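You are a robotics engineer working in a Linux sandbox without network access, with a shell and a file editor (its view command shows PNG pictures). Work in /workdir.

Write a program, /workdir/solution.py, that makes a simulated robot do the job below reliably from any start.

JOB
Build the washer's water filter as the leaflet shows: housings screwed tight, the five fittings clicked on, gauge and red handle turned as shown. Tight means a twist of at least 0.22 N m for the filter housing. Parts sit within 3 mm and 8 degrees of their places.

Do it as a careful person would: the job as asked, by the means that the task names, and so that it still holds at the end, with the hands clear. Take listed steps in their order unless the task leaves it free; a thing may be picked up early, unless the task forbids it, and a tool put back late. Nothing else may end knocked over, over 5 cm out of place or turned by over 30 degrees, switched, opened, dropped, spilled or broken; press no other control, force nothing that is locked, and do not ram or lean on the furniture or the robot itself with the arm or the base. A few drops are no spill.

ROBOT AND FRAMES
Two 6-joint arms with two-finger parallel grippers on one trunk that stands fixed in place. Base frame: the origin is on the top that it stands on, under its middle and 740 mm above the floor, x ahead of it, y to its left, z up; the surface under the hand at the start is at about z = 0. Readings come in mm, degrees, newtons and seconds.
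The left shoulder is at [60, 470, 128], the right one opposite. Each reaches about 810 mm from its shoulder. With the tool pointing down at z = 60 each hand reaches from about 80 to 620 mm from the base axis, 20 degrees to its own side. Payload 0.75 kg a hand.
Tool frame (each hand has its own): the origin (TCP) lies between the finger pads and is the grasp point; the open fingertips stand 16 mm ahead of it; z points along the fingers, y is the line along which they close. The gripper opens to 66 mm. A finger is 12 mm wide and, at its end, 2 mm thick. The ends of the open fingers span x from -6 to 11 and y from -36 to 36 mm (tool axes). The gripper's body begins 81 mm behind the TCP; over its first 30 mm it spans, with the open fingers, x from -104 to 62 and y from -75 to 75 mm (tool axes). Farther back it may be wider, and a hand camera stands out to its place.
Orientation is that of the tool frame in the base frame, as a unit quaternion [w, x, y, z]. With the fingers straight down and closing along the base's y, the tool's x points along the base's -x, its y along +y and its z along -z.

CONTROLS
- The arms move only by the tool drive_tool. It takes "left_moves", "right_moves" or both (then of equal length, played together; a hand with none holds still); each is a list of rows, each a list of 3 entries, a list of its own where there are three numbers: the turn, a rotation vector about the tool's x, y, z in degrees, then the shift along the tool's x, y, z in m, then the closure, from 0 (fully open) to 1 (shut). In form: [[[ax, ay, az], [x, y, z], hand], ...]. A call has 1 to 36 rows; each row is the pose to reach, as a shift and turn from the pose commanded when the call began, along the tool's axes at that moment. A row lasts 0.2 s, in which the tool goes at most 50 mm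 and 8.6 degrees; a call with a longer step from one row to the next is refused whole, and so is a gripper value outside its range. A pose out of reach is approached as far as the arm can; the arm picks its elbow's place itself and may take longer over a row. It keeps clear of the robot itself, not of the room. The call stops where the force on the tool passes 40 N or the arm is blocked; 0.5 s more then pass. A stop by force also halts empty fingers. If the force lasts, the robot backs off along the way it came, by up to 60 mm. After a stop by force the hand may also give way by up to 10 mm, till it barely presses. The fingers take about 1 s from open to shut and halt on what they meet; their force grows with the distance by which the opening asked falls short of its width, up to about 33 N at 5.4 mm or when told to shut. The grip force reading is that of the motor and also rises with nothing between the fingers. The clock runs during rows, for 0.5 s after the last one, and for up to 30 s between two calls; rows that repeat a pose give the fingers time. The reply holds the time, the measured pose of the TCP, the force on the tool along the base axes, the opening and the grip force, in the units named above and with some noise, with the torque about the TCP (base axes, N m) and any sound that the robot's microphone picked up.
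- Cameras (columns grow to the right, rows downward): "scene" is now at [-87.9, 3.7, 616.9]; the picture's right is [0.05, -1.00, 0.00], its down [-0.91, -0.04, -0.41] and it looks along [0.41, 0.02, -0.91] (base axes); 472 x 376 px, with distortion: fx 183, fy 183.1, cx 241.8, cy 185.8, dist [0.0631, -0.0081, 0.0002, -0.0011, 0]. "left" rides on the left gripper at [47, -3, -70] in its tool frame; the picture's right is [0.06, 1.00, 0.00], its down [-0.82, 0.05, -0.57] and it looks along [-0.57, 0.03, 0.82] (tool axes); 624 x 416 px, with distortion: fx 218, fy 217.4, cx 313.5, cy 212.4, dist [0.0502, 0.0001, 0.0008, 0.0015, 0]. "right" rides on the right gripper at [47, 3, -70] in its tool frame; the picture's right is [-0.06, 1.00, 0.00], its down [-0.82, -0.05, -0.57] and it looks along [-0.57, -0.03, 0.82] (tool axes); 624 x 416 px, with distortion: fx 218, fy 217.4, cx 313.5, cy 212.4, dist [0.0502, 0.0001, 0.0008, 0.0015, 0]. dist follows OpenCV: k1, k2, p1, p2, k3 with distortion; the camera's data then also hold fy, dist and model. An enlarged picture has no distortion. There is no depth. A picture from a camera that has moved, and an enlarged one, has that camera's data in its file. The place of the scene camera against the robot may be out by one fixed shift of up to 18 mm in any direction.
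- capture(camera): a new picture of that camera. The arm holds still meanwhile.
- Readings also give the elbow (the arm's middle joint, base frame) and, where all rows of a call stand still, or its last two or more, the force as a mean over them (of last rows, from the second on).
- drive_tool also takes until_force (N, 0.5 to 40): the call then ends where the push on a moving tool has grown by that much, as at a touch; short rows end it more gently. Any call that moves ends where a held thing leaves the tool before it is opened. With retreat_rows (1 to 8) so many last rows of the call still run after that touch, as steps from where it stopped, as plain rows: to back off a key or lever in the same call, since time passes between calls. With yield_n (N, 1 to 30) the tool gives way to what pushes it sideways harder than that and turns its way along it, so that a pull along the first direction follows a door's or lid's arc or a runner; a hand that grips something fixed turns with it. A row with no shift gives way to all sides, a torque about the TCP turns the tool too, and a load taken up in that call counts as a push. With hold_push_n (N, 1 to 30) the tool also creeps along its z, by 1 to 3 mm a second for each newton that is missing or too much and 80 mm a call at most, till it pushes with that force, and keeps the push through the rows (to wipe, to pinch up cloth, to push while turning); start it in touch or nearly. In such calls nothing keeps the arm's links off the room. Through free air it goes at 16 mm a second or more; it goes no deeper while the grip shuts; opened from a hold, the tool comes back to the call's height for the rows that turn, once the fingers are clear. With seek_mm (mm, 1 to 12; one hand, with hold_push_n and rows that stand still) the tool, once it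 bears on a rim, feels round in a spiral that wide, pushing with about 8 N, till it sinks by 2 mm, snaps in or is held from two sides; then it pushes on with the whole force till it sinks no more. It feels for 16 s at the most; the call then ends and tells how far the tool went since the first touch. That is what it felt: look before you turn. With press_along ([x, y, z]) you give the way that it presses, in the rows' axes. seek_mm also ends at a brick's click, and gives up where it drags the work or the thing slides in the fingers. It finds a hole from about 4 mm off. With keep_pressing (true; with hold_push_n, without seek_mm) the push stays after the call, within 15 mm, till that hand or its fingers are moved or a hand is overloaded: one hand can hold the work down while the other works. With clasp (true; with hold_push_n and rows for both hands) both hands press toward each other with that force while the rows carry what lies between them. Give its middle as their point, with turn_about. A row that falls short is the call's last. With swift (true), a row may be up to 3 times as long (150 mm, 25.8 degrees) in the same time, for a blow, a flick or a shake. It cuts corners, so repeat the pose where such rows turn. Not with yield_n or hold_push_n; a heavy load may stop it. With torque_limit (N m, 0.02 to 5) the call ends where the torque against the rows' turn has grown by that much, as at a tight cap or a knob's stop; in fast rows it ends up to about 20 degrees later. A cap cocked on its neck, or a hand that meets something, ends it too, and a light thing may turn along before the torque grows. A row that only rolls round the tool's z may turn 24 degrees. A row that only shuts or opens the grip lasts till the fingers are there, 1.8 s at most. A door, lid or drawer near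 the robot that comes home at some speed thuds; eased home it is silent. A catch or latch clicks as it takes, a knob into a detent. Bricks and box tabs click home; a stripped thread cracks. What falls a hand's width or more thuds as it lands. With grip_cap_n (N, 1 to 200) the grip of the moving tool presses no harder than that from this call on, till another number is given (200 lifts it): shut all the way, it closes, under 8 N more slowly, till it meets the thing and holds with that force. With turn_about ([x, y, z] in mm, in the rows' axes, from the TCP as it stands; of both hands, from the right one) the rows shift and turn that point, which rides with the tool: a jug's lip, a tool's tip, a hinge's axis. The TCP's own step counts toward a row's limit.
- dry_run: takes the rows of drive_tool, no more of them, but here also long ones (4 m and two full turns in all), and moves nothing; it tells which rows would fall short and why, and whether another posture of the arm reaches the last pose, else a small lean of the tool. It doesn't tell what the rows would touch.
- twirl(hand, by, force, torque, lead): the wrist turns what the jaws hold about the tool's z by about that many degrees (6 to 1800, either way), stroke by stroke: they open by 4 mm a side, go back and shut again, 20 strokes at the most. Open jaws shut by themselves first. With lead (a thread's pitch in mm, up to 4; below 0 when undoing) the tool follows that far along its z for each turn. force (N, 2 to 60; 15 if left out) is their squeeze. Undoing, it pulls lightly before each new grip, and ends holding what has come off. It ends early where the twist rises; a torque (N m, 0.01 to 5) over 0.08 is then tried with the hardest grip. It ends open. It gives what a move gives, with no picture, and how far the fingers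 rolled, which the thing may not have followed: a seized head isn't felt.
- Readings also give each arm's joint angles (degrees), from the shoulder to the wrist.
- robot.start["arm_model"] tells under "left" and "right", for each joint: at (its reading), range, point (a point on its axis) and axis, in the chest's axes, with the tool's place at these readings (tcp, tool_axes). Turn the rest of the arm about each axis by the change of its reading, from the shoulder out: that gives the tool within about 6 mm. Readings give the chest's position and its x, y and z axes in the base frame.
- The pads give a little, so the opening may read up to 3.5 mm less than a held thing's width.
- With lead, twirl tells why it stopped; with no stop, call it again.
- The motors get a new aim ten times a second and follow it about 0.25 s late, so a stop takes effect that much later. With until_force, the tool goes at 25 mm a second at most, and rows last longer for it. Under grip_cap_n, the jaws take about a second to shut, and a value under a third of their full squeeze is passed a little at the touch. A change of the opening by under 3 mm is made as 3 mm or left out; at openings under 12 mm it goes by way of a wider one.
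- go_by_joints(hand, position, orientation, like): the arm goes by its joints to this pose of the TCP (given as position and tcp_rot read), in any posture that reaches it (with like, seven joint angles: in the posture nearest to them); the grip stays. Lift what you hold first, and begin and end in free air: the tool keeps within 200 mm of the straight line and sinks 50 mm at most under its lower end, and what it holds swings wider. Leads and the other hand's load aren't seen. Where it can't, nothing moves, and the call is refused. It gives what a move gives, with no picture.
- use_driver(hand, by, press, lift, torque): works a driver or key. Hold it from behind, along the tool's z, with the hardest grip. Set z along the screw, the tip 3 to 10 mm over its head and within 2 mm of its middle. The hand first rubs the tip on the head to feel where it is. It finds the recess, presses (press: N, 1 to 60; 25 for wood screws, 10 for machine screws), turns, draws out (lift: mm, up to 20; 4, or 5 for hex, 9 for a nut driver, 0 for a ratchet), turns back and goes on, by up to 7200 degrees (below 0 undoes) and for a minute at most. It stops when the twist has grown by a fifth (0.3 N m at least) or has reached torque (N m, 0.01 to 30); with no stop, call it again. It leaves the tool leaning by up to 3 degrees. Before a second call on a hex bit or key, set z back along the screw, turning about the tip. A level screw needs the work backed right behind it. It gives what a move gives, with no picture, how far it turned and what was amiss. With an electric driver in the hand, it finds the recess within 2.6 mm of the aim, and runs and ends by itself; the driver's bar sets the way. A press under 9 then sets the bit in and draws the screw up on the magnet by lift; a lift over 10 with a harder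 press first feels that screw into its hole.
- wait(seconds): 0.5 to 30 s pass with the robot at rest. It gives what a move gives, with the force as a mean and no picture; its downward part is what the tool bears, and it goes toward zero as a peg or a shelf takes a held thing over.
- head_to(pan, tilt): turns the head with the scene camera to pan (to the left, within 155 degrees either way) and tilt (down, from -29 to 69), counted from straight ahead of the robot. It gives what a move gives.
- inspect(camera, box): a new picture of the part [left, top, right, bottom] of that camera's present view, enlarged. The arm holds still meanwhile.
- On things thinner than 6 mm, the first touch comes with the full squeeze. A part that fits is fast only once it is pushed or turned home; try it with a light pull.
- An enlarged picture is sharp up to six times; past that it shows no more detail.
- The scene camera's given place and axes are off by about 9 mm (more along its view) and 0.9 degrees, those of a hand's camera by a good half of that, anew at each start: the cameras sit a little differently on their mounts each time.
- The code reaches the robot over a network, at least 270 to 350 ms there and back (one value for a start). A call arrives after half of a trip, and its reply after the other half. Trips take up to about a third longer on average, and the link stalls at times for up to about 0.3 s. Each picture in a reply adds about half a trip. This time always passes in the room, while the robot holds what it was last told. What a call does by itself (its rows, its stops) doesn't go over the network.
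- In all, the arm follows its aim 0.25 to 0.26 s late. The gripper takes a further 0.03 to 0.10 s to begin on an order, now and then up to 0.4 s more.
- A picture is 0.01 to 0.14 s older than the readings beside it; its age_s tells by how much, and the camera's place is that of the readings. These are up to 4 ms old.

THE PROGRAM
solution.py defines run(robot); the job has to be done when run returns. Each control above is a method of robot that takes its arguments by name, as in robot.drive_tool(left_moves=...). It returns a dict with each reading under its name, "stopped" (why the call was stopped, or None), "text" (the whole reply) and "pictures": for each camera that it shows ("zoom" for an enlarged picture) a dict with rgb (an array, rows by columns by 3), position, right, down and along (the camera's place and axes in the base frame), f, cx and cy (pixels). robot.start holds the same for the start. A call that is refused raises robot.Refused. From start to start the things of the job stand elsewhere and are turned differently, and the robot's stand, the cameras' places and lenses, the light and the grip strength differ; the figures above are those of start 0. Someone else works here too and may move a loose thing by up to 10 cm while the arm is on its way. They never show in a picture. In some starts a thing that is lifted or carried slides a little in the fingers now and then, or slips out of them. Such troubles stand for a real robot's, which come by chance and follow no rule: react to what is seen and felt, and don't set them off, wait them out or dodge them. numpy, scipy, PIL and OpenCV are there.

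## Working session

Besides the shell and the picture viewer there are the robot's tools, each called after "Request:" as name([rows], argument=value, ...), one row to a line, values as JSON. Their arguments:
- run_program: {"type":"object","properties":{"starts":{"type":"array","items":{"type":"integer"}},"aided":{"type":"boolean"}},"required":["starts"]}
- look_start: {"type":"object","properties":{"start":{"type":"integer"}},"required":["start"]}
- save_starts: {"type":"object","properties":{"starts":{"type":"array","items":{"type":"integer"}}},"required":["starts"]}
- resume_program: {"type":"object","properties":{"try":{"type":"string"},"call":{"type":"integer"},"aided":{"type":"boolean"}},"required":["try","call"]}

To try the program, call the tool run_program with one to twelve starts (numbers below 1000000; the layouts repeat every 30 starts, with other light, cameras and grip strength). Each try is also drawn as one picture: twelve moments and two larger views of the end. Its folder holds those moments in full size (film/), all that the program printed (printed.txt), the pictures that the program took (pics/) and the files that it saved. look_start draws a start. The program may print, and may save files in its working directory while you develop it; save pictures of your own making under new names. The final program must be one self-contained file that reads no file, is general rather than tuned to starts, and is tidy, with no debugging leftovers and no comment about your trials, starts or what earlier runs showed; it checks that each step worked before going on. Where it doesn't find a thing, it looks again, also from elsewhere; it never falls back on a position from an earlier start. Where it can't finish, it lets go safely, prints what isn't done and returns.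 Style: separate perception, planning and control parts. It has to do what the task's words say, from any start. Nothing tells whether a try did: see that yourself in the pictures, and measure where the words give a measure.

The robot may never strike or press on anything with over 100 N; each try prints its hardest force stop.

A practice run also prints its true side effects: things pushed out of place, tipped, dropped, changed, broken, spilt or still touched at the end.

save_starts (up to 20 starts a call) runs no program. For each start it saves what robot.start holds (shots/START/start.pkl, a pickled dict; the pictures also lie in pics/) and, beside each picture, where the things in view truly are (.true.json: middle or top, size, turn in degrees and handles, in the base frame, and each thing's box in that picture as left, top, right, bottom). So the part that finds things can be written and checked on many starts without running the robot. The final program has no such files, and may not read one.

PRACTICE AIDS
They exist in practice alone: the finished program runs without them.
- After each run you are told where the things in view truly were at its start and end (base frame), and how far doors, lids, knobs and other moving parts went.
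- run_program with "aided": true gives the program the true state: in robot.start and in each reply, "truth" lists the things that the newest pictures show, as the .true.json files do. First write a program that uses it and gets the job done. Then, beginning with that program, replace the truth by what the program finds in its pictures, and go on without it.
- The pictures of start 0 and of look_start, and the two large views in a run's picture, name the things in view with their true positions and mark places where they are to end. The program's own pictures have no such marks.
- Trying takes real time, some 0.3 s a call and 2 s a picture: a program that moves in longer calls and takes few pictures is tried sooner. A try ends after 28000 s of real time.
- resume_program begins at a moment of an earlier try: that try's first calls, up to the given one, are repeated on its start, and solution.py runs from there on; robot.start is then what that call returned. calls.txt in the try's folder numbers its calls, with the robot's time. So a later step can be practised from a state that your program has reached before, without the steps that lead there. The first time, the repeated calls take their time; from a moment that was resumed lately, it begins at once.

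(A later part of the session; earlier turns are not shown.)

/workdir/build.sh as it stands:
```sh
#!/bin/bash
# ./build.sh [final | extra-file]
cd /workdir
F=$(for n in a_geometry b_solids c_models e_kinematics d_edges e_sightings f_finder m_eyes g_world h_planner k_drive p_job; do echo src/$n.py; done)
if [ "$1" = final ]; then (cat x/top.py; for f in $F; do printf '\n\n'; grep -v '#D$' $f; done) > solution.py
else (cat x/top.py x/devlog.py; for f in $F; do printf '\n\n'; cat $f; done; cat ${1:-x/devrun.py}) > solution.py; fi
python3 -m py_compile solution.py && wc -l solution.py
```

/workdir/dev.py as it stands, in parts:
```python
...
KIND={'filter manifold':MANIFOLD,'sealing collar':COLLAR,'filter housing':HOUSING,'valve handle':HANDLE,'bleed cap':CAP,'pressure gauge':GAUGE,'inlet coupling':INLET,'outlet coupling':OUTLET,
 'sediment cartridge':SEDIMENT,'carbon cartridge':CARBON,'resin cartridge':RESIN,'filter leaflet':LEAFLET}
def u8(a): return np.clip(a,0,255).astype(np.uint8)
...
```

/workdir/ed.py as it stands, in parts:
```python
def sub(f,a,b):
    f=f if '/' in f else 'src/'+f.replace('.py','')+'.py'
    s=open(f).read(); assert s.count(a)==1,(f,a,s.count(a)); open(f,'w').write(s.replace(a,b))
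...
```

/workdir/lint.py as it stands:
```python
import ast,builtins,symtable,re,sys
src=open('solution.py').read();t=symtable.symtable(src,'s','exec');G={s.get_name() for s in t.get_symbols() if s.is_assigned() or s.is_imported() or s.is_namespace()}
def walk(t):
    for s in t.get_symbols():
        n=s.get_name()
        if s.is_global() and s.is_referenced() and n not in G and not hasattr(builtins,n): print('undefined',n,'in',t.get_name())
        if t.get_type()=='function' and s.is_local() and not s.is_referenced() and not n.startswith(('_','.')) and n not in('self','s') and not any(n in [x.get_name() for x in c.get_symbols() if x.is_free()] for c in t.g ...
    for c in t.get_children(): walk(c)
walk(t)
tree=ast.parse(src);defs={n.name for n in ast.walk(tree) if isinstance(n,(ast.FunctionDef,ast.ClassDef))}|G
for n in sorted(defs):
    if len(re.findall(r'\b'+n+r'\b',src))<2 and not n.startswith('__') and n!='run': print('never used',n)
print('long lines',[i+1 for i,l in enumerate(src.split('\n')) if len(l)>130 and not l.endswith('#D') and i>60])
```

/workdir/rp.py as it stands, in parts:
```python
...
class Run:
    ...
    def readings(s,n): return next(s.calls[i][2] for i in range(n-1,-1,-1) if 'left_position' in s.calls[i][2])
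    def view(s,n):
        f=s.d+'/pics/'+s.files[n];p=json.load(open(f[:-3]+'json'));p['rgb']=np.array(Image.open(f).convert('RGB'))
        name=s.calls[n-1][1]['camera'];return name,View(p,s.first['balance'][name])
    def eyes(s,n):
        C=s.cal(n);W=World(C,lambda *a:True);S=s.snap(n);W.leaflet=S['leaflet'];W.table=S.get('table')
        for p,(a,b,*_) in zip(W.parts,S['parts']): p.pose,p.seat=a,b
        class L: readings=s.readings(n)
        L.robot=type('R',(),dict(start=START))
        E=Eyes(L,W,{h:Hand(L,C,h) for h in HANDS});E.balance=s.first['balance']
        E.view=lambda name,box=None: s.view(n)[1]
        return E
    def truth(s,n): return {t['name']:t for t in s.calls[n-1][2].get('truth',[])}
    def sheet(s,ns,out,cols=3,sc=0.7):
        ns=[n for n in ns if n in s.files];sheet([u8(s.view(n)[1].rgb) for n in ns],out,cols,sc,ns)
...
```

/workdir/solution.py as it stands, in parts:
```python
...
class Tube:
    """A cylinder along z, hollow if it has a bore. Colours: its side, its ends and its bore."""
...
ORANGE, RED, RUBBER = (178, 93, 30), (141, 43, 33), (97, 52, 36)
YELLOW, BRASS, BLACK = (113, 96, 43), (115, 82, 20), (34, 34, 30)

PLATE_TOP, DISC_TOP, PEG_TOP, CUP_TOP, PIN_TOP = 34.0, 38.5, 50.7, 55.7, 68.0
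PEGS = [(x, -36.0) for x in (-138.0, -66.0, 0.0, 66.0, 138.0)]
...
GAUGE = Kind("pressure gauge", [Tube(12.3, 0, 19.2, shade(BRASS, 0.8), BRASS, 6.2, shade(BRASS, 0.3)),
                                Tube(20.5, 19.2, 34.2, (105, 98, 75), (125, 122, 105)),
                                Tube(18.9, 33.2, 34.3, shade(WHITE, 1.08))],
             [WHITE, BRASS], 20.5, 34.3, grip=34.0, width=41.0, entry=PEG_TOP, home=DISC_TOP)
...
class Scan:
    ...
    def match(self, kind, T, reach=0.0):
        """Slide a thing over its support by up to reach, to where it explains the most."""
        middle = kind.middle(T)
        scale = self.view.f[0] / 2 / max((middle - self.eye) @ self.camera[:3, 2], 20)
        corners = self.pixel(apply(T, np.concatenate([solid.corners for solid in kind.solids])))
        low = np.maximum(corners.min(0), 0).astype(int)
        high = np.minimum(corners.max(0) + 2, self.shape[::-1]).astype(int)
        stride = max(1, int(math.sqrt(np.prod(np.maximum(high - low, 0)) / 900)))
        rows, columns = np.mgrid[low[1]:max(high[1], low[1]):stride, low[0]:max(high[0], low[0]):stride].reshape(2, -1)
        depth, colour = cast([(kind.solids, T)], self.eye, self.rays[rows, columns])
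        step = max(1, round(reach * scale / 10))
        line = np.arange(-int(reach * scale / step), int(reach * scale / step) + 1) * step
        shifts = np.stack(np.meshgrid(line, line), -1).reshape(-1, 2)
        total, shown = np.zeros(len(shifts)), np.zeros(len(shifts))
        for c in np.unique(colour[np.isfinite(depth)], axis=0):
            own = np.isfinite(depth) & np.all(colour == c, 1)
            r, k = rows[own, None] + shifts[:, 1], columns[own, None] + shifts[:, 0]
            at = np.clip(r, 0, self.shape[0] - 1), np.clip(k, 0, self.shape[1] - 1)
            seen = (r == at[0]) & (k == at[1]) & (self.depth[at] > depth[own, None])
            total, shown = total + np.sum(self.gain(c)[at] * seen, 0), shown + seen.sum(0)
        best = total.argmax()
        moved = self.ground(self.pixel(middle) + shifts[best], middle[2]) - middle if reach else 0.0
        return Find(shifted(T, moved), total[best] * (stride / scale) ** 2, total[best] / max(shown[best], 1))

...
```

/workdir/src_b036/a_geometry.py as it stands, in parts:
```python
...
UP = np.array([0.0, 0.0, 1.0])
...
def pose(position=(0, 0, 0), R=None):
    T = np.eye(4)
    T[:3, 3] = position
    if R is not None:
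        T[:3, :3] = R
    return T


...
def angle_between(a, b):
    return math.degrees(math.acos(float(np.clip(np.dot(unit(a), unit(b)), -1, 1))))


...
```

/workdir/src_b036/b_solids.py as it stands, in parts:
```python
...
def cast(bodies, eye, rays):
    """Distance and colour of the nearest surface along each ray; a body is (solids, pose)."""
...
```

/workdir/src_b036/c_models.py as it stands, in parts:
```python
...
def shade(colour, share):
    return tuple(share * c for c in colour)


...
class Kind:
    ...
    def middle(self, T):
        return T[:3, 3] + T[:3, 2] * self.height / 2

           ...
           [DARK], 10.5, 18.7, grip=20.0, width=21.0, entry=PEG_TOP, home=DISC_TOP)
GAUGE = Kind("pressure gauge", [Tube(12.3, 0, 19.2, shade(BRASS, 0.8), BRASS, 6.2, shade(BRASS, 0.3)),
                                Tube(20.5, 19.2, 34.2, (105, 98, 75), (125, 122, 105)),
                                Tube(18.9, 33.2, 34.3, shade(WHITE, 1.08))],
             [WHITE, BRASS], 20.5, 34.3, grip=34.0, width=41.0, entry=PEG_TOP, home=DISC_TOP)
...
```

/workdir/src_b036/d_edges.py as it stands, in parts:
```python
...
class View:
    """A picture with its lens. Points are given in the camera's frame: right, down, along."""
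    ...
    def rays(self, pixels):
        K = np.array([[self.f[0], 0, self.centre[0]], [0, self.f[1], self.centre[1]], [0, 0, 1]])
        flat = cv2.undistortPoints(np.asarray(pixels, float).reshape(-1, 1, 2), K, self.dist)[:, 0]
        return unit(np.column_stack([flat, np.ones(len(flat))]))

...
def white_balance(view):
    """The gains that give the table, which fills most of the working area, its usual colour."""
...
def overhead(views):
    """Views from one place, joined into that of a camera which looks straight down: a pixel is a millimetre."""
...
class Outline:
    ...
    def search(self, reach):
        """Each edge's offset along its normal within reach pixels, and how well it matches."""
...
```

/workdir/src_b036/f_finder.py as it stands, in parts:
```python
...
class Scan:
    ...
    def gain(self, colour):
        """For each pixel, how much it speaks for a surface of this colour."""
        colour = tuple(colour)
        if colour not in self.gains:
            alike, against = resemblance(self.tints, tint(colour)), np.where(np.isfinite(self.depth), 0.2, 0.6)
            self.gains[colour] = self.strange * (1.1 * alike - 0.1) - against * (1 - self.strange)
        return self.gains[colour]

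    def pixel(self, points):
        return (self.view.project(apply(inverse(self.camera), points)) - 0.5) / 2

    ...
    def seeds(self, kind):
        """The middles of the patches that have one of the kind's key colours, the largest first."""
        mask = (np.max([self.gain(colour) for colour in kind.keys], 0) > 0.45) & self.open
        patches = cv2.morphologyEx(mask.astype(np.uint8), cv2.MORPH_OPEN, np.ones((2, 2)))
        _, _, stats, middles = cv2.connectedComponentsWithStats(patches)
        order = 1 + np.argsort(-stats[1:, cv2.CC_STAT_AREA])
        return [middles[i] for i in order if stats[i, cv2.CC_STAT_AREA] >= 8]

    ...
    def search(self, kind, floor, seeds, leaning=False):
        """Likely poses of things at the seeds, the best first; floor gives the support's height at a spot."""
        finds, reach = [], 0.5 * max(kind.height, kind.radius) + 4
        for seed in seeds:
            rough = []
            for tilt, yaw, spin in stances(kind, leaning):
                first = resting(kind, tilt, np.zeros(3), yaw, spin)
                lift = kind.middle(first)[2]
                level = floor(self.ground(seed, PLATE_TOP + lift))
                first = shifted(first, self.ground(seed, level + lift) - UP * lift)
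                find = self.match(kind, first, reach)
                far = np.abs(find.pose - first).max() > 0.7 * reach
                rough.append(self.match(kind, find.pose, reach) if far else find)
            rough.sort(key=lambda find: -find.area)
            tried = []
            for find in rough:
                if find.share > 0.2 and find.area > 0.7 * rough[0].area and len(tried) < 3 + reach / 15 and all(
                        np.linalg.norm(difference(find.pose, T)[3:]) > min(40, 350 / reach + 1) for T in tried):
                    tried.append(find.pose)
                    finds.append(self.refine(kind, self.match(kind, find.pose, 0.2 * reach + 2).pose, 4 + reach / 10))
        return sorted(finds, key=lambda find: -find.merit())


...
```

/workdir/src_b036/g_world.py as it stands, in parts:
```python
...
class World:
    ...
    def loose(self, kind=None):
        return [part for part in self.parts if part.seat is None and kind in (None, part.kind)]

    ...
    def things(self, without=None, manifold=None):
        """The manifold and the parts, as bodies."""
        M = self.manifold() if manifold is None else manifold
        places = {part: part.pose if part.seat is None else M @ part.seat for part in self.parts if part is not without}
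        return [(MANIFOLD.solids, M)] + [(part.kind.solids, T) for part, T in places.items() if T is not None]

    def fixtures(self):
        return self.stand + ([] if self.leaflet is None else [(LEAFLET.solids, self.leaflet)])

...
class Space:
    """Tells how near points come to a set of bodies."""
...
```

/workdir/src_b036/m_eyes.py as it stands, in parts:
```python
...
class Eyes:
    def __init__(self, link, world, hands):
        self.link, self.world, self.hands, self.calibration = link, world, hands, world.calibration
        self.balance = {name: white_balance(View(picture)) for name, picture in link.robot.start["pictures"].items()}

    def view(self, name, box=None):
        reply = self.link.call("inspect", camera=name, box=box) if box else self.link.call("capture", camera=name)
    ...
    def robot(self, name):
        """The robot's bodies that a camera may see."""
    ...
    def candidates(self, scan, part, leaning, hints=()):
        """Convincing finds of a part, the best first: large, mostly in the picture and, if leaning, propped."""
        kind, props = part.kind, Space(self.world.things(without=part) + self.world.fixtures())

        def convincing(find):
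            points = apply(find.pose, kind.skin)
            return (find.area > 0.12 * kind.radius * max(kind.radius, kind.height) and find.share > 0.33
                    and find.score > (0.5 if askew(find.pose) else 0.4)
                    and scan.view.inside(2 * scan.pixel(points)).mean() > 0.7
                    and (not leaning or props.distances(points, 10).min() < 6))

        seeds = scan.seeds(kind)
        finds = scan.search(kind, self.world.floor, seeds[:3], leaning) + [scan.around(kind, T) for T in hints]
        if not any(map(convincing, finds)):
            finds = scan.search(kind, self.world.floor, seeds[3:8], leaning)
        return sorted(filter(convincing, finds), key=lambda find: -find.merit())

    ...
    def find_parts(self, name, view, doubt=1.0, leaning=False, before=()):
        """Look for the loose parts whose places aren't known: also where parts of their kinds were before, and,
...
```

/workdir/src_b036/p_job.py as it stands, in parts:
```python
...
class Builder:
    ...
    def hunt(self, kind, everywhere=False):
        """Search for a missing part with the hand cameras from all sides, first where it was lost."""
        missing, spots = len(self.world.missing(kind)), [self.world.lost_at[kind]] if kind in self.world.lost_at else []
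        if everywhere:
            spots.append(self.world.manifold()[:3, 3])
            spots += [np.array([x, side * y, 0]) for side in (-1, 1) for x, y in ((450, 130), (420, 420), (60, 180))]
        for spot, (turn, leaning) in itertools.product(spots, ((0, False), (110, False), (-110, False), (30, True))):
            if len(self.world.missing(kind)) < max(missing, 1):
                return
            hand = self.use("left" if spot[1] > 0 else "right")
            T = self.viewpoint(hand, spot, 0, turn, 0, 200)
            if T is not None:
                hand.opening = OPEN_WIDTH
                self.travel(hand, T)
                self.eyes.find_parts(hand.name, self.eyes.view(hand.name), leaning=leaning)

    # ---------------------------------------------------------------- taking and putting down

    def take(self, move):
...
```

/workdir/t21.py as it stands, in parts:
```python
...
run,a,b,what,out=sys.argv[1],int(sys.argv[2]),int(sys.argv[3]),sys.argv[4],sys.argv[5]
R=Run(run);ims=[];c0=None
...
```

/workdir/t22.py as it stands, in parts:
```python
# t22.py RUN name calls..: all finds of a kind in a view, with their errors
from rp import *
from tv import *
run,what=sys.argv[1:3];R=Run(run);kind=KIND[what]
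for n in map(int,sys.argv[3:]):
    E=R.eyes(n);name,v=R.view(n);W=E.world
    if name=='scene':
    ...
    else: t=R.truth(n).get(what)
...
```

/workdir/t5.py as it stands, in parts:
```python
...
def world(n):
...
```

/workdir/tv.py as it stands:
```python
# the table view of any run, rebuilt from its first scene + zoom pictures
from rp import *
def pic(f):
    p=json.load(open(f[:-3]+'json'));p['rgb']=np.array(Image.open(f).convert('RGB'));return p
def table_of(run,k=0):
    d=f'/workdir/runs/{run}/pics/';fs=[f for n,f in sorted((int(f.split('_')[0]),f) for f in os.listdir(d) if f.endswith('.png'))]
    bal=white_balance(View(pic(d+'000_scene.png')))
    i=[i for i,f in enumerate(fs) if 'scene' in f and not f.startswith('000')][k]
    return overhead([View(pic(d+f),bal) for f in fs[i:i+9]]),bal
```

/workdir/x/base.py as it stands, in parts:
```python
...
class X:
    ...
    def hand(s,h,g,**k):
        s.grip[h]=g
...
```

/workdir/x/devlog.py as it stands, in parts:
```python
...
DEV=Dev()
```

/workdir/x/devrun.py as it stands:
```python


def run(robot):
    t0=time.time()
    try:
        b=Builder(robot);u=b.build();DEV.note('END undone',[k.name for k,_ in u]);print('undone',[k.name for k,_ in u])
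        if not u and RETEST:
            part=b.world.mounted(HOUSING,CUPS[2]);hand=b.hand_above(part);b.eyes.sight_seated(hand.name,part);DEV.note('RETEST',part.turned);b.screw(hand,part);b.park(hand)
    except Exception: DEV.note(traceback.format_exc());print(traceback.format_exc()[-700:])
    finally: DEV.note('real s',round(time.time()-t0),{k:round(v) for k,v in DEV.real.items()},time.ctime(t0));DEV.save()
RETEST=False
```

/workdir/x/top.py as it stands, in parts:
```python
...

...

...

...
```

```bash
cd /workdir && cat ed.py && cat dev.py | head -30 && python3 - <<'E'
from ed import *
sub('c_models','YELLOW, BRASS, BLACK = (113, 96, 43), (115, 82, 20), (34, 34, 30)\n','YELLOW, BRASS, BLACK = (113, 96, 43), (115, 82, 20), (34, 34, 30)\nSTEEL = (105, 98, 75), (125, 122, 105)      # it mirrors the table, so its colour tells little\n')
sub('c_models','Tube(20.5, 19.2, 34.2, (105, 98, 75), (125, 122, 105)),\n                                Tube(18.9','Tube(20.5, 19.2, 34.2, *STEEL), Tube(18.9')
sub('f_finder','''            seen = (r == at[0]) & (k == at[1]) & (self.depth[at] > depth[own, None])
''','''            seen = (r == at[0]) & (k == at[1]) & (self.depth[at] > depth[own, None])
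            seen = seen * (0.3 if tuple(c) in STEEL else 1.0)
''')
E
cp solution.py v/dev_036.py
for i in 0; do time python3 t22.py 036_start86 'pressure gauge' 313 315 317 322 326 335; done; ./build.sh; python3 t22.py 036_start86 'pressure gauge' 313 315 317 322 326 335
```

```text
def sub(f,a,b):
    f=f if '/' in f else 'src/'+f.replace('.py','')+'.py'
    s=open(f).read(); assert s.count(a)==1,(f,a,s.count(a)); open(f,'w').write(s.replace(a,b))
def cut(f,a,b,new):
    f=f if '/' in f else 'src/'+f.replace('.py','')+'.py'
    s=open(f).read(); assert s.count(a)==1,(f,a,s.count(a)); i=s.index(a); j=s.index(b,i) if b else len(s); open(f,'w').write(s[:i]+new+s[j:])
import contextlib, functools, itertools, math, pickle, glob, json, time, sys
from dataclasses import dataclass, field, replace
import numpy as np, cv2
from scipy.spatial import ConvexHull
from scipy.spatial.transform import Rotation
from scipy.spatial.distance import cdist
from scipy.optimize import least_squares
from sheet import sheet
np.set_printoptions(suppress=True,precision=2,linewidth=200)
PIXEL_ORIGIN=0.5
exec(open("/workdir/x/devlog.py").read())
for f in sorted(glob.glob('/workdir/src/[a-y]_*.py')): exec(compile(open(f).read(),f,'exec'))
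def draw(view,solids,T,others=(),im=None,sc=1,col=None):
    im=cv2.resize(u8(view.rgb),None,fx=sc,fy=sc,interpolation=cv2.INTER_CUBIC) if im is None else im
    o=Outline(view,solids,T,others)
    if len(o):
        off,l=o.search(2.0)
        for p,a,b in zip(o.pixels,off,l):
            cv2.circle(im,tuple(int(v) for v in np.round((p+0.5)*sc-0.5)),0 if sc<2 else 1,col or ((0,255,0) if b>0.5 and abs(a)<1.2 else (255,0,255)),-1)
    return im
def tread(r,h):
    q=r[h+'_tcp_rot'];return pose(r[h+'_position'],Rotation.from_quat([q[1],q[2],q[3],q[0]]).as_matrix())
KIND={'filter manifold':MANIFOLD,'sealing collar':COLLAR,'filter housing':HOUSING,'valve handle':HANDLE,'bleed cap':CAP,'pressure gauge':GAUGE,'inlet coupling':INLET,'outlet coupling':OUTLET,
 'sediment cartridge':SEDIMENT,'carbon cartridge':CARBON,'resin cartridge':RESIN,'filter leaflet':LEAFLET}
def u8(a): return np.clip(a,0,255).astype(np.uint8)
def truth_pose(t):
    c=np.array(t['centre'],float);n=t['name']
    if t['tilt']<45: return pose([c[0],c[1],t['foot_top_z'][0]],rot_z(t['yaw']))
    if n=='valve handle': R=rot_z(t['yaw'])@np.array([[1,0,0],[0,0,-1],[0,1,0]]);return pose(c-15*R[:,2],R)
    R=rot_z(t['yaw']+(180 if n=='filter housing' else 0))@rot_y(90);c[2]=27 if n=='filter housing' else 12.5
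313 scene ([251.0, -193.0, 17.0], 180) seeds [array([ 253., -198.])]
    [ 251. -195.   17.] 180 328 0.3 0.7
    [ 262. -190.   21.] 90 224 0.28 0.33
315 right ([251.0, -193.0, 17.0], 180) seeds [array([ 255., -196.])]
    [ 251. -195.   18.] 180 444 0.34 0.36
    [ 261. -193.   20.] 90 339 0.3 0.23
    [ 261. -201.   21.] 90 335 0.24 0.0
317 right ([251.0, -193.0, 17.0], 180) seeds [array([ 255., -190.])]
    [ 252. -193.   17.] 180 257 0.28 0.62
    [ 260. -195.   20.] 90 230 0.34 0.53
    [ 261. -195.   21.] 90 259 0.34 0.22
322 right ([251.0, -193.0, 17.0], 180) seeds [array([ 256., -195.])]
    [ 252. -194.   17.] 180 364 0.32 0.48
    [ 266. -194.   17.] 67 258 0.3 0.24
    [ 254. -185.   20.] 90 204 0.23 0.3
326 right ([251.0, -193.0, 17.0], 180) seeds [array([ 258., -194.])]
    [ 252. -193.   17.] 180 262 0.28 0.53
    [ 259. -195.   20.] 90 217 0.33 0.5
    [ 251. -204.   21.] 90 252 0.36 0.3
335 right ([251.0, -193.0, 17.0], 180) seeds [array([ 256., -189.]), array([ 265., -203.])]
    [ 252. -194.   16.] 180 240 0.26 0.82
    [ 252. -194.   16.] 180 239 0.26 0.81
    [ 261. -192.   21.] 90 192 0.3 0.59
2438 solution.py
313 scene ([251.0, -193.0, 17.0], 180) seeds [array([ 253., -198.])]
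    [ 251. -195.   17.] 180 328 0.3 0.7
    [ 262. -190.   21.] 90 224 0.28 0.33
315 right ([251.0, -193.0, 17.0], 180) seeds [array([ 255., -196.])]
    [ 251. -195.   18.] 180 444 0.34 0.36
    [ 261. -193.   20.] 90 339 0.3 0.23
    [ 261. -201.   21.] 90 335 0.24 0.0
317 right ([251.0, -193.0, 17.0], 180) seeds [array([ 255., -190.])]
    [ 252. -193.   17.] 180 257 0.28 0.62
    [ 260. -195.   20.] 90 230 0.34 0.53
    [ 261. -195.   21.] 90 259 0.34 0.22
322 right ([251.0, -193.0, 17.0], 180) seeds [array([ 256., -195.])]
    [ 252. -194.   17.] 180 364 0.32 0.48
    [ 266. -194.   17.] 67 258 0.3 0.24
    [ 254. -185.   20.] 90 204 0.23 0.3
326 right ([251.0, -193.0, 17.0], 180) seeds [array([ 258., -194.])]
    [ 252. -193.   17.] 180 262 0.28 0.53
    [ 259. -195.   20.] 90 217 0.33 0.5
    [ 251. -204.   21.] 90 252 0.36 0.3
335 right ([251.0, -193.0, 17.0], 180) seeds [array([ 256., -189.]), array([ 265., -203.])]
    [ 252. -194.   16.] 180 240 0.26 0.82
    [ 252. -194.   16.] 180 239 0.26 0.81
    [ 261. -192.   21.] 90 192 0.3 0.59
real	0m7.479s
user	0m6.334s
sys	0m0.257s
```

```bash
cd /workdir && cat t21.py; cat > t23.py <<'E'
# t23.py RUN name calls..: per-colour gains of the best find, and crops
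from rp import *
from tv import *
run,what=sys.argv[1:3];R=Run(run);kind=KIND[what];ims=[]
for n in map(int,sys.argv[3:]):
    E=R.eyes(n);name,v=R.view(n);W=E.world
    if name=='scene':
        v=overhead([R.view(k)[1] for k in range(n-8,n+1)])
    for p in W.loose(kind): p.pose=None
    scan=E.scan(name,v,W.things());seeds=scan.seeds(kind)
    f=scan.search(kind,W.floor,seeds[:3])[0]
    depth,colour=cast([(kind.solids,f.pose)],scan.eye,scan.rays.reshape(-1,3))
    depth=depth.reshape(scan.shape);colour=colour.reshape(*scan.shape,3)
    half=cv2.resize(v.rgb,(v.width//2,v.height//2),interpolation=cv2.INTER_AREA)
    print(n,name,round(float(f.share),2),round(f.score,2))
    for c in np.unique(colour[np.isfinite(depth)],axis=0):
        own=np.isfinite(depth)&np.all(colour==c,-1)
        print('    ',c,own.sum(),'gain',scan.gain(c)[own].mean().round(2),'strange',scan.strange[own].mean().round(2),'seen',np.median(half[own],0).round())
    x,y=(2*scan.pixel(kind.middle(f.pose))).astype(int).ravel();r=50
    ims.append(cv2.resize(u8(cv2.copyMakeBorder(v.rgb,r,r,r,r,0)[y:y+2*r,x:x+2*r]),None,fx=3,fy=3,interpolation=cv2.INTER_CUBIC))
sheet(ims,'v/a.png',3,1.0)
E
python3 t23.py 036_start86 'pressure gauge' 313 315 317 322 326 335
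```

```text
# t21.py RUN from to name out: the views of a hunt, cropped round the true place of a thing
from rp import *
run,a,b,what,out=sys.argv[1],int(sys.argv[2]),int(sys.argv[3]),sys.argv[4],sys.argv[5]
R=Run(run);ims=[];c0=None
for n in sorted(R.files):
    if not a<=n<=b: continue
    t=R.truth(n).get(what)
    if t is None: continue
    name,v=R.view(n);cam=R.cal(n).camera(name,v.stated)
    p=apply(inverse(cam),np.array([t['centre']]));c=v.project(p)[0];h=int(max(30,60*v.f[0]/np.linalg.norm(p)))
    x,y=int(c[0]),int(c[1])
    if not(0<=x<v.width and 0<=y<v.height): continue
    P=np.pad(u8(v.rgb),((h,h),(h,h),(0,0)))
    im=cv2.resize(P[y:y+2*h,x:x+2*h],(260,260),interpolation=cv2.INTER_CUBIC);cv2.putText(im,f'{n} {name}',(3,14),0,0.5,(255,255,0));ims.append(im)
print(len(ims))
while len(ims)%5: ims.append(ims[0]*0)
Image.fromarray(np.vstack([np.hstack(ims[i:i+5]) for i in range(0,min(len(ims),15),5)])).save(out)
313 scene 0.3 0.7
     [34.5 24.6  6. ] 33 gain -0.06 strange 1.0 seen [65. 36.  2.]
     [92.  65.6 16. ] 74 gain 0.17 strange 0.99 seen [95. 75. 31.]
     [105.  98.  75.] 88 gain -0.04 strange 0.36 seen [92. 84. 63.]
     [115.  82.  20.] 100 gain 0.69 strange 1.0 seen [106.  78.  20.]
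     [125. 122. 105.] 154 gain 0.14 strange 0.59 seen [88. 80. 62.]
315 right 0.34 0.36
     [34.5 24.6  6. ] 43 gain -0.1 strange 1.0 seen [74. 42.  1.]
     [92.  65.6 16. ] 65 gain -0.08 strange 0.98 seen [109.  90.  51.]
     [105.  98.  75.] 62 gain 0.09 strange 0.46 seen [113. 104.  76.]
     [115.  82.  20.] 173 gain 0.76 strange 1.0 seen [118.  86.  20.]
     [125. 122. 105.] 267 gain 0.05 strange 0.66 seen [99. 87. 63.]
317 right 0.28 0.62
     [34.5 24.6  6. ] 16 gain -0.08 strange 1.0 seen [62. 34.  0.]
     [92.  65.6 16. ] 33 gain 0.18 strange 1.0 seen [98. 78. 32.]
     [105.  98.  75.] 35 gain 0.25 strange 0.6 seen [88. 81. 59.]
     [115.  82.  20.] 43 gain 0.59 strange 1.0 seen [112.  84.  24.]
     [125. 122. 105.] 72 gain 0.09 strange 0.69 seen [97. 86. 57.]
322 right 0.32 0.48
     [34.5 24.6  6. ] 31 gain -0.1 strange 1.0 seen [77. 43.  1.]
     [92.  65.6 16. ] 52 gain 0.03 strange 0.98 seen [100.  83.  40.]
     [105.  98.  75.] 51 gain 0.03 strange 0.41 seen [110. 101.  74.]
     [115.  82.  20.] 100 gain 0.8 strange 1.0 seen [119.  87.  23.]
     [125. 122. 105.] 161 gain 0.02 strange 0.56 seen [101.  92.  68.]
326 right 0.28 0.53
     [34.5 24.6  6. ] 16 gain -0.04 strange 1.0 seen [57. 34.  2.]
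     [92.  65.6 16. ] 34 gain 0.19 strange 0.99 seen [89. 68. 31.]
     [105.  98.  75.] 39 gain 0.22 strange 0.59 seen [85. 77. 56.]
     [115.  82.  20.] 47 gain 0.55 strange 1.0 seen [111.  82.  25.]
     [125. 122. 105.] 68 gain 0.07 strange 0.68 seen [93. 79. 54.]
335 right 0.26 0.82
     [34.5 24.6  6. ] 14 gain -0.08 strange 1.0 seen [63. 34.  0.]
     [92.  65.6 16. ] 36 gain 0.27 strange 0.99 seen [90. 75. 30.]
     [105.  98.  75.] 38 gain -0.1 strange 0.25 seen [106.  98.  73.]
     [115.  82.  20.] 44 gain 0.48 strange 0.99 seen [115.  88.  29.]
     [125. 122. 105.] 70 gain 0.1 strange 0.53 seen [101.  95.  74.]
```

View /workdir/v/a.png

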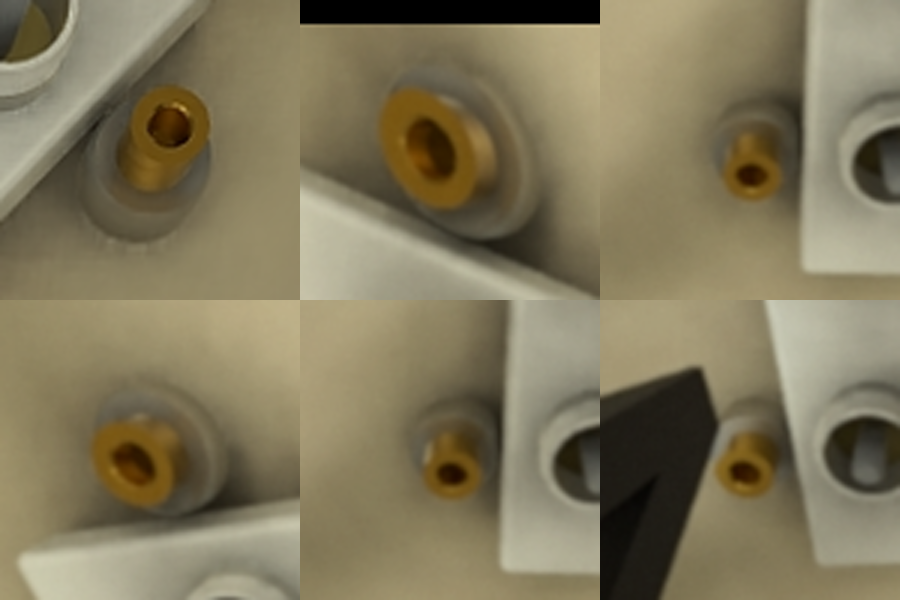

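```bash
cd /workdir && cat > t24.py <<'E'
# t24.py [-v] RUN..: every open-handed view of a fallen gauge: is it found, and with what share?
from rp import *
from tv import *
import collections
kind=GAUGE;what='pressure gauge';acc=collections.defaultdict(list)
for run in sys.argv[1:]:
    R=Run(run);k=0;lastpos=None
    for n in sorted(R.files):
        c=R.calls[n-1];t=R.truth(n).get(what)
        if c[0]!='capture' or t is None or t['tilt']<30: continue
        name=c[1]['camera'];rd=R.readings(n)
        if min(rd['left_width'],rd['right_width'])<48 or t['centre'][2]>62: continue
        k+=1
        if k>9: break
        m=n+8 if name=='scene' else n
        E=R.eyes(m);W=E.world;DEV.note=lambda *a:None
        try: v=overhead([R.view(j)[1] for j in range(n,n+9)]) if name=='scene' else R.view(n)[1]
        except Exception as e: continue
        p=next(p for p in W.parts if p.kind is kind);p.pose=p.seat=None
        scan=E.scan(name,v,W.things())
        fs=E.candidates(scan,p,False)
        al=scan.search(kind,W.floor,scan.seeds(kind)[:3])
        f=(fs or al or [None])[0]
        if f is None: print(run,n,name,'nothing');continue
        print(run,n,name,'tilt',t['tilt'],'OK  ' if fs else 'miss','err',np.linalg.norm(kind.middle(f.pose)-t['centre']).round(),round(angle_between(f.pose[:3,2],UP)),'area',round(f.area),'share',round(float(f.share),2),'score',round(f.score,2))
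        if np.linalg.norm(kind.middle(f.pose)-t['centre'])<7:
            depth,colour=cast([(kind.solids,f.pose)],scan.eye,scan.rays.reshape(-1,3))
            depth=depth.reshape(scan.shape);colour=colour.reshape(*scan.shape,3)
            half=cv2.resize(v.rgb,(v.width//2,v.height//2),interpolation=cv2.INTER_AREA)
            for c in np.unique(colour[np.isfinite(depth)],axis=0):
                own=np.isfinite(depth)&np.all(colour==c,-1)&(scan.depth>depth)
                if own.sum()>8: acc[tuple(c.round())].append([*np.median(half[own],0),scan.gain(c)[own].mean()])
for c,v in acc.items(): print(c,len(v),np.median(v,0).round(2),np.std(v,0).round(2))
E
time python3 t24.py 021_start9 024_start46 024_start62 027_start59 034_start83 036_start100 036_start86
```

```text
027_start59 1351 left nothing
027_start59 1356 scene tilt 90 OK   err 4.0 88 area 372 share 0.46 score 0.65
027_start59 1602 right tilt 90 OK   err 3.0 90 area 343 share 0.42 score 0.68
027_start59 1605 right tilt 90 OK   err 3.0 90 area 439 share 0.51 score 0.6
027_start59 1639 right tilt 90 miss err 4.0 62 area 329 share 0.37 score 0.31
027_start59 1643 scene tilt 90 miss err 3.0 90 area 231 share 0.24 score 0.8
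027_start59 1653 right tilt 90 OK   err 5.0 60 area 350 share 0.36 score 0.51
027_start59 1655 right tilt 90 miss err 3.0 90 area 187 share 0.24 score 0.7
027_start59 1658 right tilt 90 miss err 2.0 90 area 204 share 0.26 score 0.61
036_start100 745 right tilt 180 miss err 7.0 0 area 456 share 0.3 score 0.53
036_start100 747 right tilt 180 OK   err 6.0 0 area 593 share 0.35 score 0.53
036_start100 764 right tilt 180 OK   err 5.0 180 area 610 share 0.45 score 0.45
036_start100 837 right tilt 180 OK   err 6.0 0 area 535 share 0.35 score 0.53
036_start100 839 right tilt 180 OK   err 4.0 180 area 316 share 0.37 score 0.76
036_start100 1009 right tilt 90 OK   err 4.0 90 area 1070 share 0.62 score 0.64
036_start100 1012 right tilt 90 OK   err 4.0 90 area 660 share 0.5 score 0.72
036_start86 315 right tilt 180 miss err 2.0 180 area 444 share 0.34 score 0.36
036_start86 317 right tilt 180 OK   err 10.0 90 area 230 share 0.34 score 0.53
036_start86 320 right tilt 180 miss err 3.0 180 area 319 share 0.31 score 0.37
036_start86 322 right tilt 180 miss err 2.0 180 area 364 share 0.32 score 0.48
036_start86 324 right tilt 180 miss err 2.0 180 area 447 share 0.34 score 0.34
036_start86 326 right tilt 180 miss err 1.0 180 area 262 share 0.28 score 0.53
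036_start86 329 right tilt 180 miss err 3.0 180 area 421 share 0.35 score 0.36
036_start86 331 right tilt 180 miss err 2.0 180 area 356 share 0.31 score 0.48
036_start86 333 right nothing
(np.float64(92.0), np.float64(66.0), np.float64(16.0)) 18 [112.34  88.06  37.96   0.22] [23.96 20.44 20.13  0.26]
(np.float64(105.0), np.float64(98.0), np.float64(75.0)) 20 [114.26 106.61  79.54   0.19] [21.92 21.53 20.38  0.14]
(np.float64(115.0), np.float64(82.0), np.float64(20.0)) 11 [117.78  86.46  23.4    0.72] [16.03 14.98 15.06  0.3 ]
(np.float64(125.0), np.float64(122.0), np.float64(105.0)) 17 [109.15 100.77  75.77   0.13] [22.08 22.52 22.71  0.18]
(np.float64(34.0), np.float64(25.0), np.float64(6.0)) 10 [73.05 40.94  1.   -0.07] [23.44 22.86 15.31  0.02]
(np.float64(200.0), np.float64(200.0), np.float64(178.0)) 8 [153.12 145.28 119.69   0.37] [62.82 61.14 29.6   0.19]
real	0m49.109s
user	0m48.204s
sys	0m0.522s
```

```bash
cd /workdir && python3 - <<'E'
from ed import *
sub('c_models','Tube(12.3, 0, 19.2, shade(BRASS, 0.8), BRASS, 6.2, shade(BRASS, 0.3))','Tube(12.3, 0, 19.2, (104, 80, 31), BRASS, 6.2, (70, 39, 2))')
E
grep -n "colour" src/d_edges.py | head -20; time python3 t24.py 021_start9 024_start46 024_start62 027_start59 034_start83 036_start100 036_start86; grep -c . runs/034_start83/log.txt; grep -E "TROUBLE" runs/034_start83/log.txt runs/024_start46/log.txt runs/024_start62/log.txt runs/021_start9/log.txt
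```

```text
21:        self.colour = cv2.GaussianBlur(self.rgb, (0, 0), 0.7) @ OPPONENT.T
43:        image = self.colour if image is None else image
48:    """The gains that give the table, which fills most of the working area, its usual colour."""
52:    colours = view.sample(pixels[view.inside(pixels) & (seen[:, 2] > 0)][None], view.rgb)[0]
53:    bright = colours[colours[:, 0] > 0.5 * np.percentile(colours[:, 0], 80)]
61:    """The colours after the white balance; channels in which the table is overexposed are filled in from the others."""
85:    """The edges of a body that should show in a view, with the step in colour expected across each."""
97:        depth, colour = cast([(solids, T)], np.zeros(3), fan)
98:        other_depth, other_colour = cast(others, np.zeros(3), fan)
99:        colour = np.where((other_depth < depth)[:, None], other_colour, colour).reshape(3, -1, 3)
101:        step = (colour[1] - colour[2]) @ OPPONENT.T
115:        """How much measured changes of colour (edges x places x 3) resemble the expected steps, 0 to 1."""
141:        smooth = cv2.GaussianBlur(self.view.colour, (0, 0), 0.4 * stride)
027_start59 1351 left nothing
027_start59 1356 scene tilt 90 miss err 3.0 90 area 231 share 0.28 score 0.64
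027_start59 1602 right tilt 90 miss err 3.0 90 area 207 share 0.25 score 0.68
027_start59 1605 right tilt 90 miss err 3.0 90 area 230 share 0.27 score 0.61
027_start59 1639 right tilt 90 miss err 3.0 62 area 247 share 0.28 score 0.32
027_start59 1643 scene tilt 90 miss err 3.0 90 area 221 share 0.23 score 0.8
027_start59 1653 right tilt 90 OK   err 5.0 60 area 356 share 0.37 score 0.51
027_start59 1655 right tilt 90 miss err 3.0 90 area 185 share 0.24 score 0.71
027_start59 1658 right tilt 90 miss err 8.0 65 area 236 share 0.2 score 0.45
036_start100 745 right tilt 180 miss err 7.0 0 area 456 share 0.3 score 0.53
036_start100 747 right tilt 180 OK   err 6.0 0 area 593 share 0.35 score 0.53
036_start100 764 right tilt 180 OK   err 4.0 180 area 676 share 0.5 score 0.46
036_start100 837 right tilt 180 OK   err 6.0 0 area 535 share 0.35 score 0.53
036_start100 839 right tilt 180 OK   err 4.0 180 area 347 share 0.4 score 0.76
036_start100 1009 right tilt 90 OK   err 4.0 90 area 1077 share 0.63 score 0.65
036_start100 1012 right tilt 90 OK   err 4.0 90 area 660 share 0.5 score 0.72
036_start86 315 right tilt 180 miss err 2.0 180 area 619 share 0.47 score 0.36
036_start86 317 right tilt 180 OK   err 1.0 180 area 428 share 0.47 score 0.63
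036_start86 320 right tilt 180 miss err 3.0 180 area 469 share 0.46 score 0.38
036_start86 322 right tilt 180 OK   err 2.0 180 area 573 share 0.51 score 0.49
036_start86 324 right tilt 180 miss err 2.0 180 area 637 share 0.49 score 0.35
036_start86 326 right tilt 180 OK   err 1.0 180 area 396 share 0.42 score 0.56
036_start86 329 right tilt 180 miss err 3.0 180 area 568 share 0.48 score 0.37
036_start86 331 right tilt 180 OK   err 2.0 180 area 558 share 0.49 score 0.49
036_start86 333 right nothing
(np.float64(104.0), np.float64(80.0), np.float64(31.0)) 18 [105.23  85.11  35.38   0.28] [22.74 20.28 20.4   0.18]
(np.float64(105.0), np.float64(98.0), np.float64(75.0)) 20 [111.94 102.09  76.72   0.19] [21.18 20.63 19.02  0.14]
(np.float64(115.0), np.float64(82.0), np.float64(20.0)) 12 [117.68  86.12  23.85   0.7 ] [15.84 14.61 14.97  0.29]
(np.float64(125.0), np.float64(122.0), np.float64(105.0)) 20 [111.04 102.74  77.26   0.11] [21.53 22.08 22.37  0.17]
(np.float64(70.0), np.float64(39.0), np.float64(2.0)) 11 [71.98 40.32  0.89  0.56] [22.44 21.85 14.76  0.22]
(np.float64(200.0), np.float64(200.0), np.float64(178.0)) 8 [151.44 145.28 119.69   0.37] [63.05 61.14 29.6   0.2 ]
831
runs/034_start83/log.txt: 322 TROUBLE stopped in row 6 (right hand): the held thing left the tool; the commanded pose is now the measured one
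runs/034_start83/log.txt:1340 TROUBLE stopped in row 1 (right hand): the held thing left the tool; the commanded pose is now the measured one
runs/024_start46/log.txt: 665 TROUBLE the outlet coupling is not where it was
runs/024_start46/log.txt:1144 TROUBLE stopped in row 1 (right hand): the held thing left the tool; the commanded pose is now the measured one
runs/021_start9/log.txt: 288 TROUBLE stopped in row 12 (right hand): the held thing left the tool; the commanded pose is now the measured one
runs/021_start9/log.txt: 330 TROUBLE the pressure gauge is not where it was
runs/021_start9/log.txt: 388 TROUBLE the pressure gauge is not where it was
runs/021_start9/log.txt: 665 TROUBLE the pressure gauge is not where it was
runs/021_start9/log.txt:1282 TROUBLE the housing is not where it was
real	0m47.338s
user	0m45.374s
sys	0m0.473s
```

```bash
cd /workdir && python3 - <<'E'
from ed import *
sub('c_models','(104, 80, 31), BRASS','(96, 70, 19), BRASS')
sub('m_eyes','''        self.balance = {name: white_balance(View(picture)) for name, picture in link.robot.start["pictures"].items()}
''','''        self.balance = {name: white_balance(View(picture)) for name, picture in link.robot.start["pictures"].items()}
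        self.vain_searches = []         # the kinds that were looked for everywhere and not found
''')
sub('m_eyes','''        """Convincing finds of a part, the best first: large, mostly in the picture and, if leaning, propped."""
        kind, props = part.kind, Space(self.world.things(without=part) + self.world.fixtures())
''','''        """Convincing finds of a part, the best first: large, mostly in the picture and, if leaning, propped.
        A part that was searched for in vain needs to show less of its colours."""
        kind, props = part.kind, Space(self.world.things(without=part) + self.world.fixtures())
        ease = 0.75 ** min(self.vain_searches.count(kind), 2)
''')
sub('m_eyes','''            return (find.area > 0.12 * kind.radius * max(kind.radius, kind.height) and find.share > 0.33
''','''            return (find.area > 0.12 * ease * kind.radius * max(kind.radius, kind.height) and find.share > 0.33 * ease
''')
sub('f_finder','if find.share > 0.2 and find.area','if find.share > 0.15 and find.area')
sub('p_job','''                self.eyes.find_parts(hand.name, self.eyes.view(hand.name), leaning=leaning)
''','''                self.eyes.find_parts(hand.name, self.eyes.view(hand.name), leaning=leaning)
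        if everywhere:
            self.eyes.vain_searches.append(kind)
''')
E
time python3 t24.py 027_start59 036_start100 036_start86; python3 t13.py gauge 027_start59 036_start100
```

```text
027_start59 1351 left nothing
027_start59 1356 scene tilt 90 OK   err 4.0 88 area 368 share 0.46 score 0.67
027_start59 1602 right tilt 90 OK   err 3.0 90 area 351 share 0.43 score 0.68
027_start59 1605 right tilt 90 OK   err 3.0 90 area 431 share 0.51 score 0.62
027_start59 1639 right tilt 90 miss err 4.0 62 area 322 share 0.36 score 0.32
027_start59 1643 scene tilt 90 miss err 3.0 90 area 246 share 0.26 score 0.8
027_start59 1653 right tilt 90 OK   err 5.0 60 area 365 share 0.38 score 0.51
027_start59 1655 right tilt 90 miss err 3.0 90 area 198 share 0.25 score 0.71
027_start59 1658 right tilt 90 miss err 2.0 90 area 214 share 0.28 score 0.61
036_start100 745 right tilt 180 miss err 7.0 0 area 456 share 0.3 score 0.53
036_start100 747 right tilt 180 OK   err 6.0 0 area 593 share 0.35 score 0.53
036_start100 764 right tilt 180 OK   err 4.0 180 area 659 share 0.48 score 0.47
036_start100 837 right tilt 180 OK   err 6.0 0 area 535 share 0.35 score 0.53
036_start100 839 right tilt 180 OK   err 4.0 180 area 344 share 0.4 score 0.75
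036_start100 1009 right tilt 90 OK   err 4.0 90 area 1076 share 0.63 score 0.64
036_start100 1012 right tilt 90 OK   err 4.0 90 area 660 share 0.5 score 0.72
036_start86 315 right tilt 180 miss err 2.0 180 area 551 share 0.42 score 0.37
036_start86 317 right tilt 180 OK   err 1.0 180 area 356 share 0.39 score 0.63
036_start86 320 right tilt 180 miss err 3.0 180 area 420 share 0.41 score 0.39
036_start86 322 right tilt 180 OK   err 2.0 180 area 489 share 0.43 score 0.49
036_start86 324 right tilt 180 miss err 2.0 180 area 559 share 0.43 score 0.35
036_start86 326 right tilt 180 OK   err 1.0 180 area 335 share 0.35 score 0.55
036_start86 329 right tilt 180 miss err 3.0 180 area 507 share 0.43 score 0.37
036_start86 331 right tilt 180 OK   err 2.0 180 area 469 share 0.41 score 0.48
036_start86 333 right nothing
(np.float64(96.0), np.float64(70.0), np.float64(19.0)) 19 [108.99  86.89  37.22   0.27] [23.46 20.3  19.87  0.25]
(np.float64(105.0), np.float64(98.0), np.float64(75.0)) 21 [113.49 103.88  77.07   0.19] [22.19 21.81 20.58  0.14]
(np.float64(115.0), np.float64(82.0), np.float64(20.0)) 12 [117.68  86.12  23.96   0.7 ] [15.76 14.65 14.54  0.28]
(np.float64(125.0), np.float64(122.0), np.float64(105.0)) 19 [109.15 100.77  75.77   0.13] [21.97 22.52 23.15  0.17]
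(np.float64(70.0), np.float64(39.0), np.float64(2.0)) 11 [71.98 40.32  0.89  0.57] [22.8  22.18 14.73  0.22]
(np.float64(200.0), np.float64(200.0), np.float64(178.0)) 8 [152.28 145.36 121.52   0.37] [62.93 61.13 29.4   0.2 ]
start59 636 pressure gauge True | old [(1365, 0.79, 0.56)] err [ 1.6 -3.6  1.4] tilt 0/0 | new part [(1269, 0.87, 0.66)] err [ 1.6 -3.6  1.5] tilt 0/0
start59 639 pressure gauge True | old [(1323, 0.76, 0.56)] err [ 1.9 -3.3 -1.3] tilt 0/0 | new part [(1225, 0.86, 0.65)] err [ 1.9 -3.3 -1.2] tilt 0/0
start59 679 pressure gauge LOST | old [(-795, -0.48, 0.0)] err [ 243.6 -215.9    0.4] tilt 180/0 | new searched -769 -0.53 0.0 err [ 238.2 -238.3    0.2] tilt 180/0
start59 803 pressure gauge True | old [(621, 0.49, 0.48)] err [ 2.1 -4.1 -1.2] tilt 180/179 | new part [(390, 0.51, 0.59)] err [ 2.1 -4.1 -1.2] tilt 180/179
start59 806 pressure gauge True | old [(648, 0.51, 0.3)] err [ 2.4 -3.9 -0.8] tilt 180/179 | new part [(437, 0.55, 0.4)] err [ 2.4 -3.9 -0.8] tilt 180/179
start59 887 pressure gauge True | old [(-582, -0.3, 0.44)] err [ 1.  -2.4 -0.7] tilt 90/90 | new part [(660, 0.5, 0.54)] err [ 1.  -2.4 -0.6] tilt 90/90
start59 939 pressure gauge True | old [(-561, -0.28, 0.48)] err [ 1.1 -2.4 -0.5] tilt 90/90 | new part [(660, 0.5, 0.58)] err [ 1.1 -2.4 -0.5] tilt 90/90
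start59 1296 pressure gauge True | old [(-589, -0.3, 0.46)] err [ 0.8 -2.1 -0.8] tilt 90/90 | new part [(660, 0.5, 0.57)] err [ 0.8 -2.2 -0.9] tilt 90/90
start59 1351 pressure gauge True | old [(-624, -0.31, 0.47)] err [-0.2 -0.9 -0. ] tilt 90/89 | new part [(660, 0.5, 0.58)] err [-0.2 -0.9  0. ] tilt 90/89
start59 1487 pressure gauge True | old [(315, 0.24, 0.37)] err [ 1.9 -3.3 -2.2] tilt 90/88 | new searched 157 0.21 0.47 err [ 1.9 -3.3 -2.1] tilt 90/88
start59 1602 pressure gauge True | old [(492, 0.36, 0.57)] err [ 1.  -2.3 -1.4] tilt 90/90 | new part [(352, 0.43, 0.68)] err [ 1.  -2.3 -1.4] tilt 90/90
start59 1605 pressure gauge True | old [(644, 0.45, 0.5)] err [ 1.5 -2.  -1.9] tilt 90/90 | new part [(432, 0.51, 0.62)] err [ 1.5 -2.  -1.9] tilt 90/90
start100 722 pressure gauge True | old [(1432, 0.81, 0.58)] err [ 2.3 -0.3  1.5] tilt 0/0 | new part [(1316, 0.87, 0.58)] err [ 2.3 -0.3  1.5] tilt 0/0
start100 725 pressure gauge True | old [(1309, 0.73, 0.56)] err [ 2.7 -0.2  0.9] tilt 0/0 | new part [(1245, 0.83, 0.56)] err [ 2.7 -0.2  0.9] tilt 0/0
start100 764 pressure gauge False | old [(-848, -0.49, 0.0)] err [21.1 54.6  0.6] tilt 180/0 | new searched 659 0.48 0.47 err [ 3.9 -0.9  2. ] tilt 180/179
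start100 813 pressure gauge True | old [(479, 0.38, 0.56)] err [ 3.2 -0.9  2.3] tilt 180/179 | new part [(338, 0.43, 0.56)] err [ 3.2 -0.9  2.3] tilt 180/179
start100 816 pressure gauge True | old [(480, 0.38, 0.44)] err [ 3.3 -1.3  2.7] tilt 180/179 | new part [(357, 0.43, 0.45)] err [ 3.3 -1.3  2.7] tilt 180/179
start100 887 pressure gauge True | old [(350, 0.28, 0.54)] err [ 3.2 -1.5  1.5] tilt 180/179 | new searched 202 0.26 0.54 err [ 3.2 -1.5  1.5] tilt 180/179
start100 890 pressure gauge True | old [(310, 0.25, 0.46)] err [ 3.1 -1.3  1.5] tilt 180/179 | new searched 204 0.25 0.46 err [ 3.1 -1.3  1.4] tilt 180/179
start100 1009 pressure gauge True | old [(660, 0.5, 0.64)] err [2.7 2.3 0.2] tilt 90/90 | new part [(1076, 0.63, 0.64)] err [2.7 2.3 0.2] tilt 90/90
start100 1012 pressure gauge True | old [(660, 0.5, 0.72)] err [2.7 2.2 0.4] tilt 90/90 | new part [(660, 0.5, 0.72)] err [2.7 2.2 0.4] tilt 90/90
start100 1054 pressure gauge True | old [(1424, 0.79, 0.6)] err [ 1.8 -0.   5.3] tilt 0/0 | new part [(1320, 0.85, 0.6)] err [ 1.8 -0.   5.3] tilt 0/0
start100 1057 pressure gauge True | old [(1415, 0.78, 0.49)] err [ 2.1 -0.2  4. ] tilt 0/0 | new part [(1326, 0.87, 0.49)] err [ 2.1 -0.2  4. ] tilt 0/0
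real	0m51.716s
user	0m48.793s
sys	0m0.515s
```

```bash
cd /workdir && (python3 t11.py $(ls runs | grep -E '^036_') > v/r1.txt 2>&1 & python3 t11.py $(ls runs | grep -E '^034_') > v/r2.txt 2>&1; wait); cat v/r1.txt v/r2.txt | cut -c1-170
```

```text
1.08 036_start100 True [1.03 1.12 1.2 ] leaflet None [] 10.5
1.1 036_start101 True [1.1  1.15 1.16] leaflet None [] 12.3
1.02 036_start102 True [1.12 1.15 1.12] leaflet None [] 8.2
1.04 036_start213 True [0.84 0.87 0.88] leaflet None [] 8.9
1.02 036_start214 True [1.01 1.01 1.  ] leaflet None [] 9.0
0.99 036_start220 True [1.16 1.23 1.35] leaflet None [] 8.8
1.08 036_start221 True [1.02 1.05 1.07] leaflet None [] 8.7
0.98 036_start85 True [1.   1.04 1.11] leaflet None [] 9.8
1.04 036_start86 True [0.79 0.82 0.83] leaflet None [] 9.4
1.08 036_start87 True [1.08 1.14 1.21] leaflet None [] 10.2
1.07 036_start88 True [0.95 0.99 0.99] leaflet None [] 10.1
1.01 036_start99 True [1.02 1.06 1.11] leaflet None [] 12.3
0.99 034_start52 True [0.47 0.5  0.5 ] leaflet None ['outlet coupling NONE'] 13.2
0.96 034_start59 True [0.9  0.99 0.99] leaflet None [] 9.1
1.07 034_start75 True [1.03 1.1  1.17] leaflet None [] 9.5
1.02 034_start76 True [1.15 1.17 1.17] leaflet None [] 8.6
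1.02 034_start77 True [1.21 1.24 1.27] leaflet None [] 10.7
1.04 034_start78 True [1.03 1.08 1.1 ] leaflet None [] 9.7
1.05 034_start79 True [1.05 1.06 1.02] leaflet None [] 9.2
1.02 034_start80 True [1.25 1.34 1.48] leaflet None [] 9.8
1.02 034_start81 True [0.97 0.96 0.95] leaflet None [] 12.0
1.04 034_start82 True [1.35 1.31 1.3 ] leaflet None [] 9.1
1.06 034_start83 True [1.06 1.08 1.06] leaflet None [] 8.5
1.11 034_start84 True [0.86 0.92 0.94] leaflet None [] 8.7
```

```bash
cd /workdir && ./build.sh && python3 lint.py | grep -v unused; cp -r src src_b037
```

```text
2443 solution.py
long lines [62, 2440]
```

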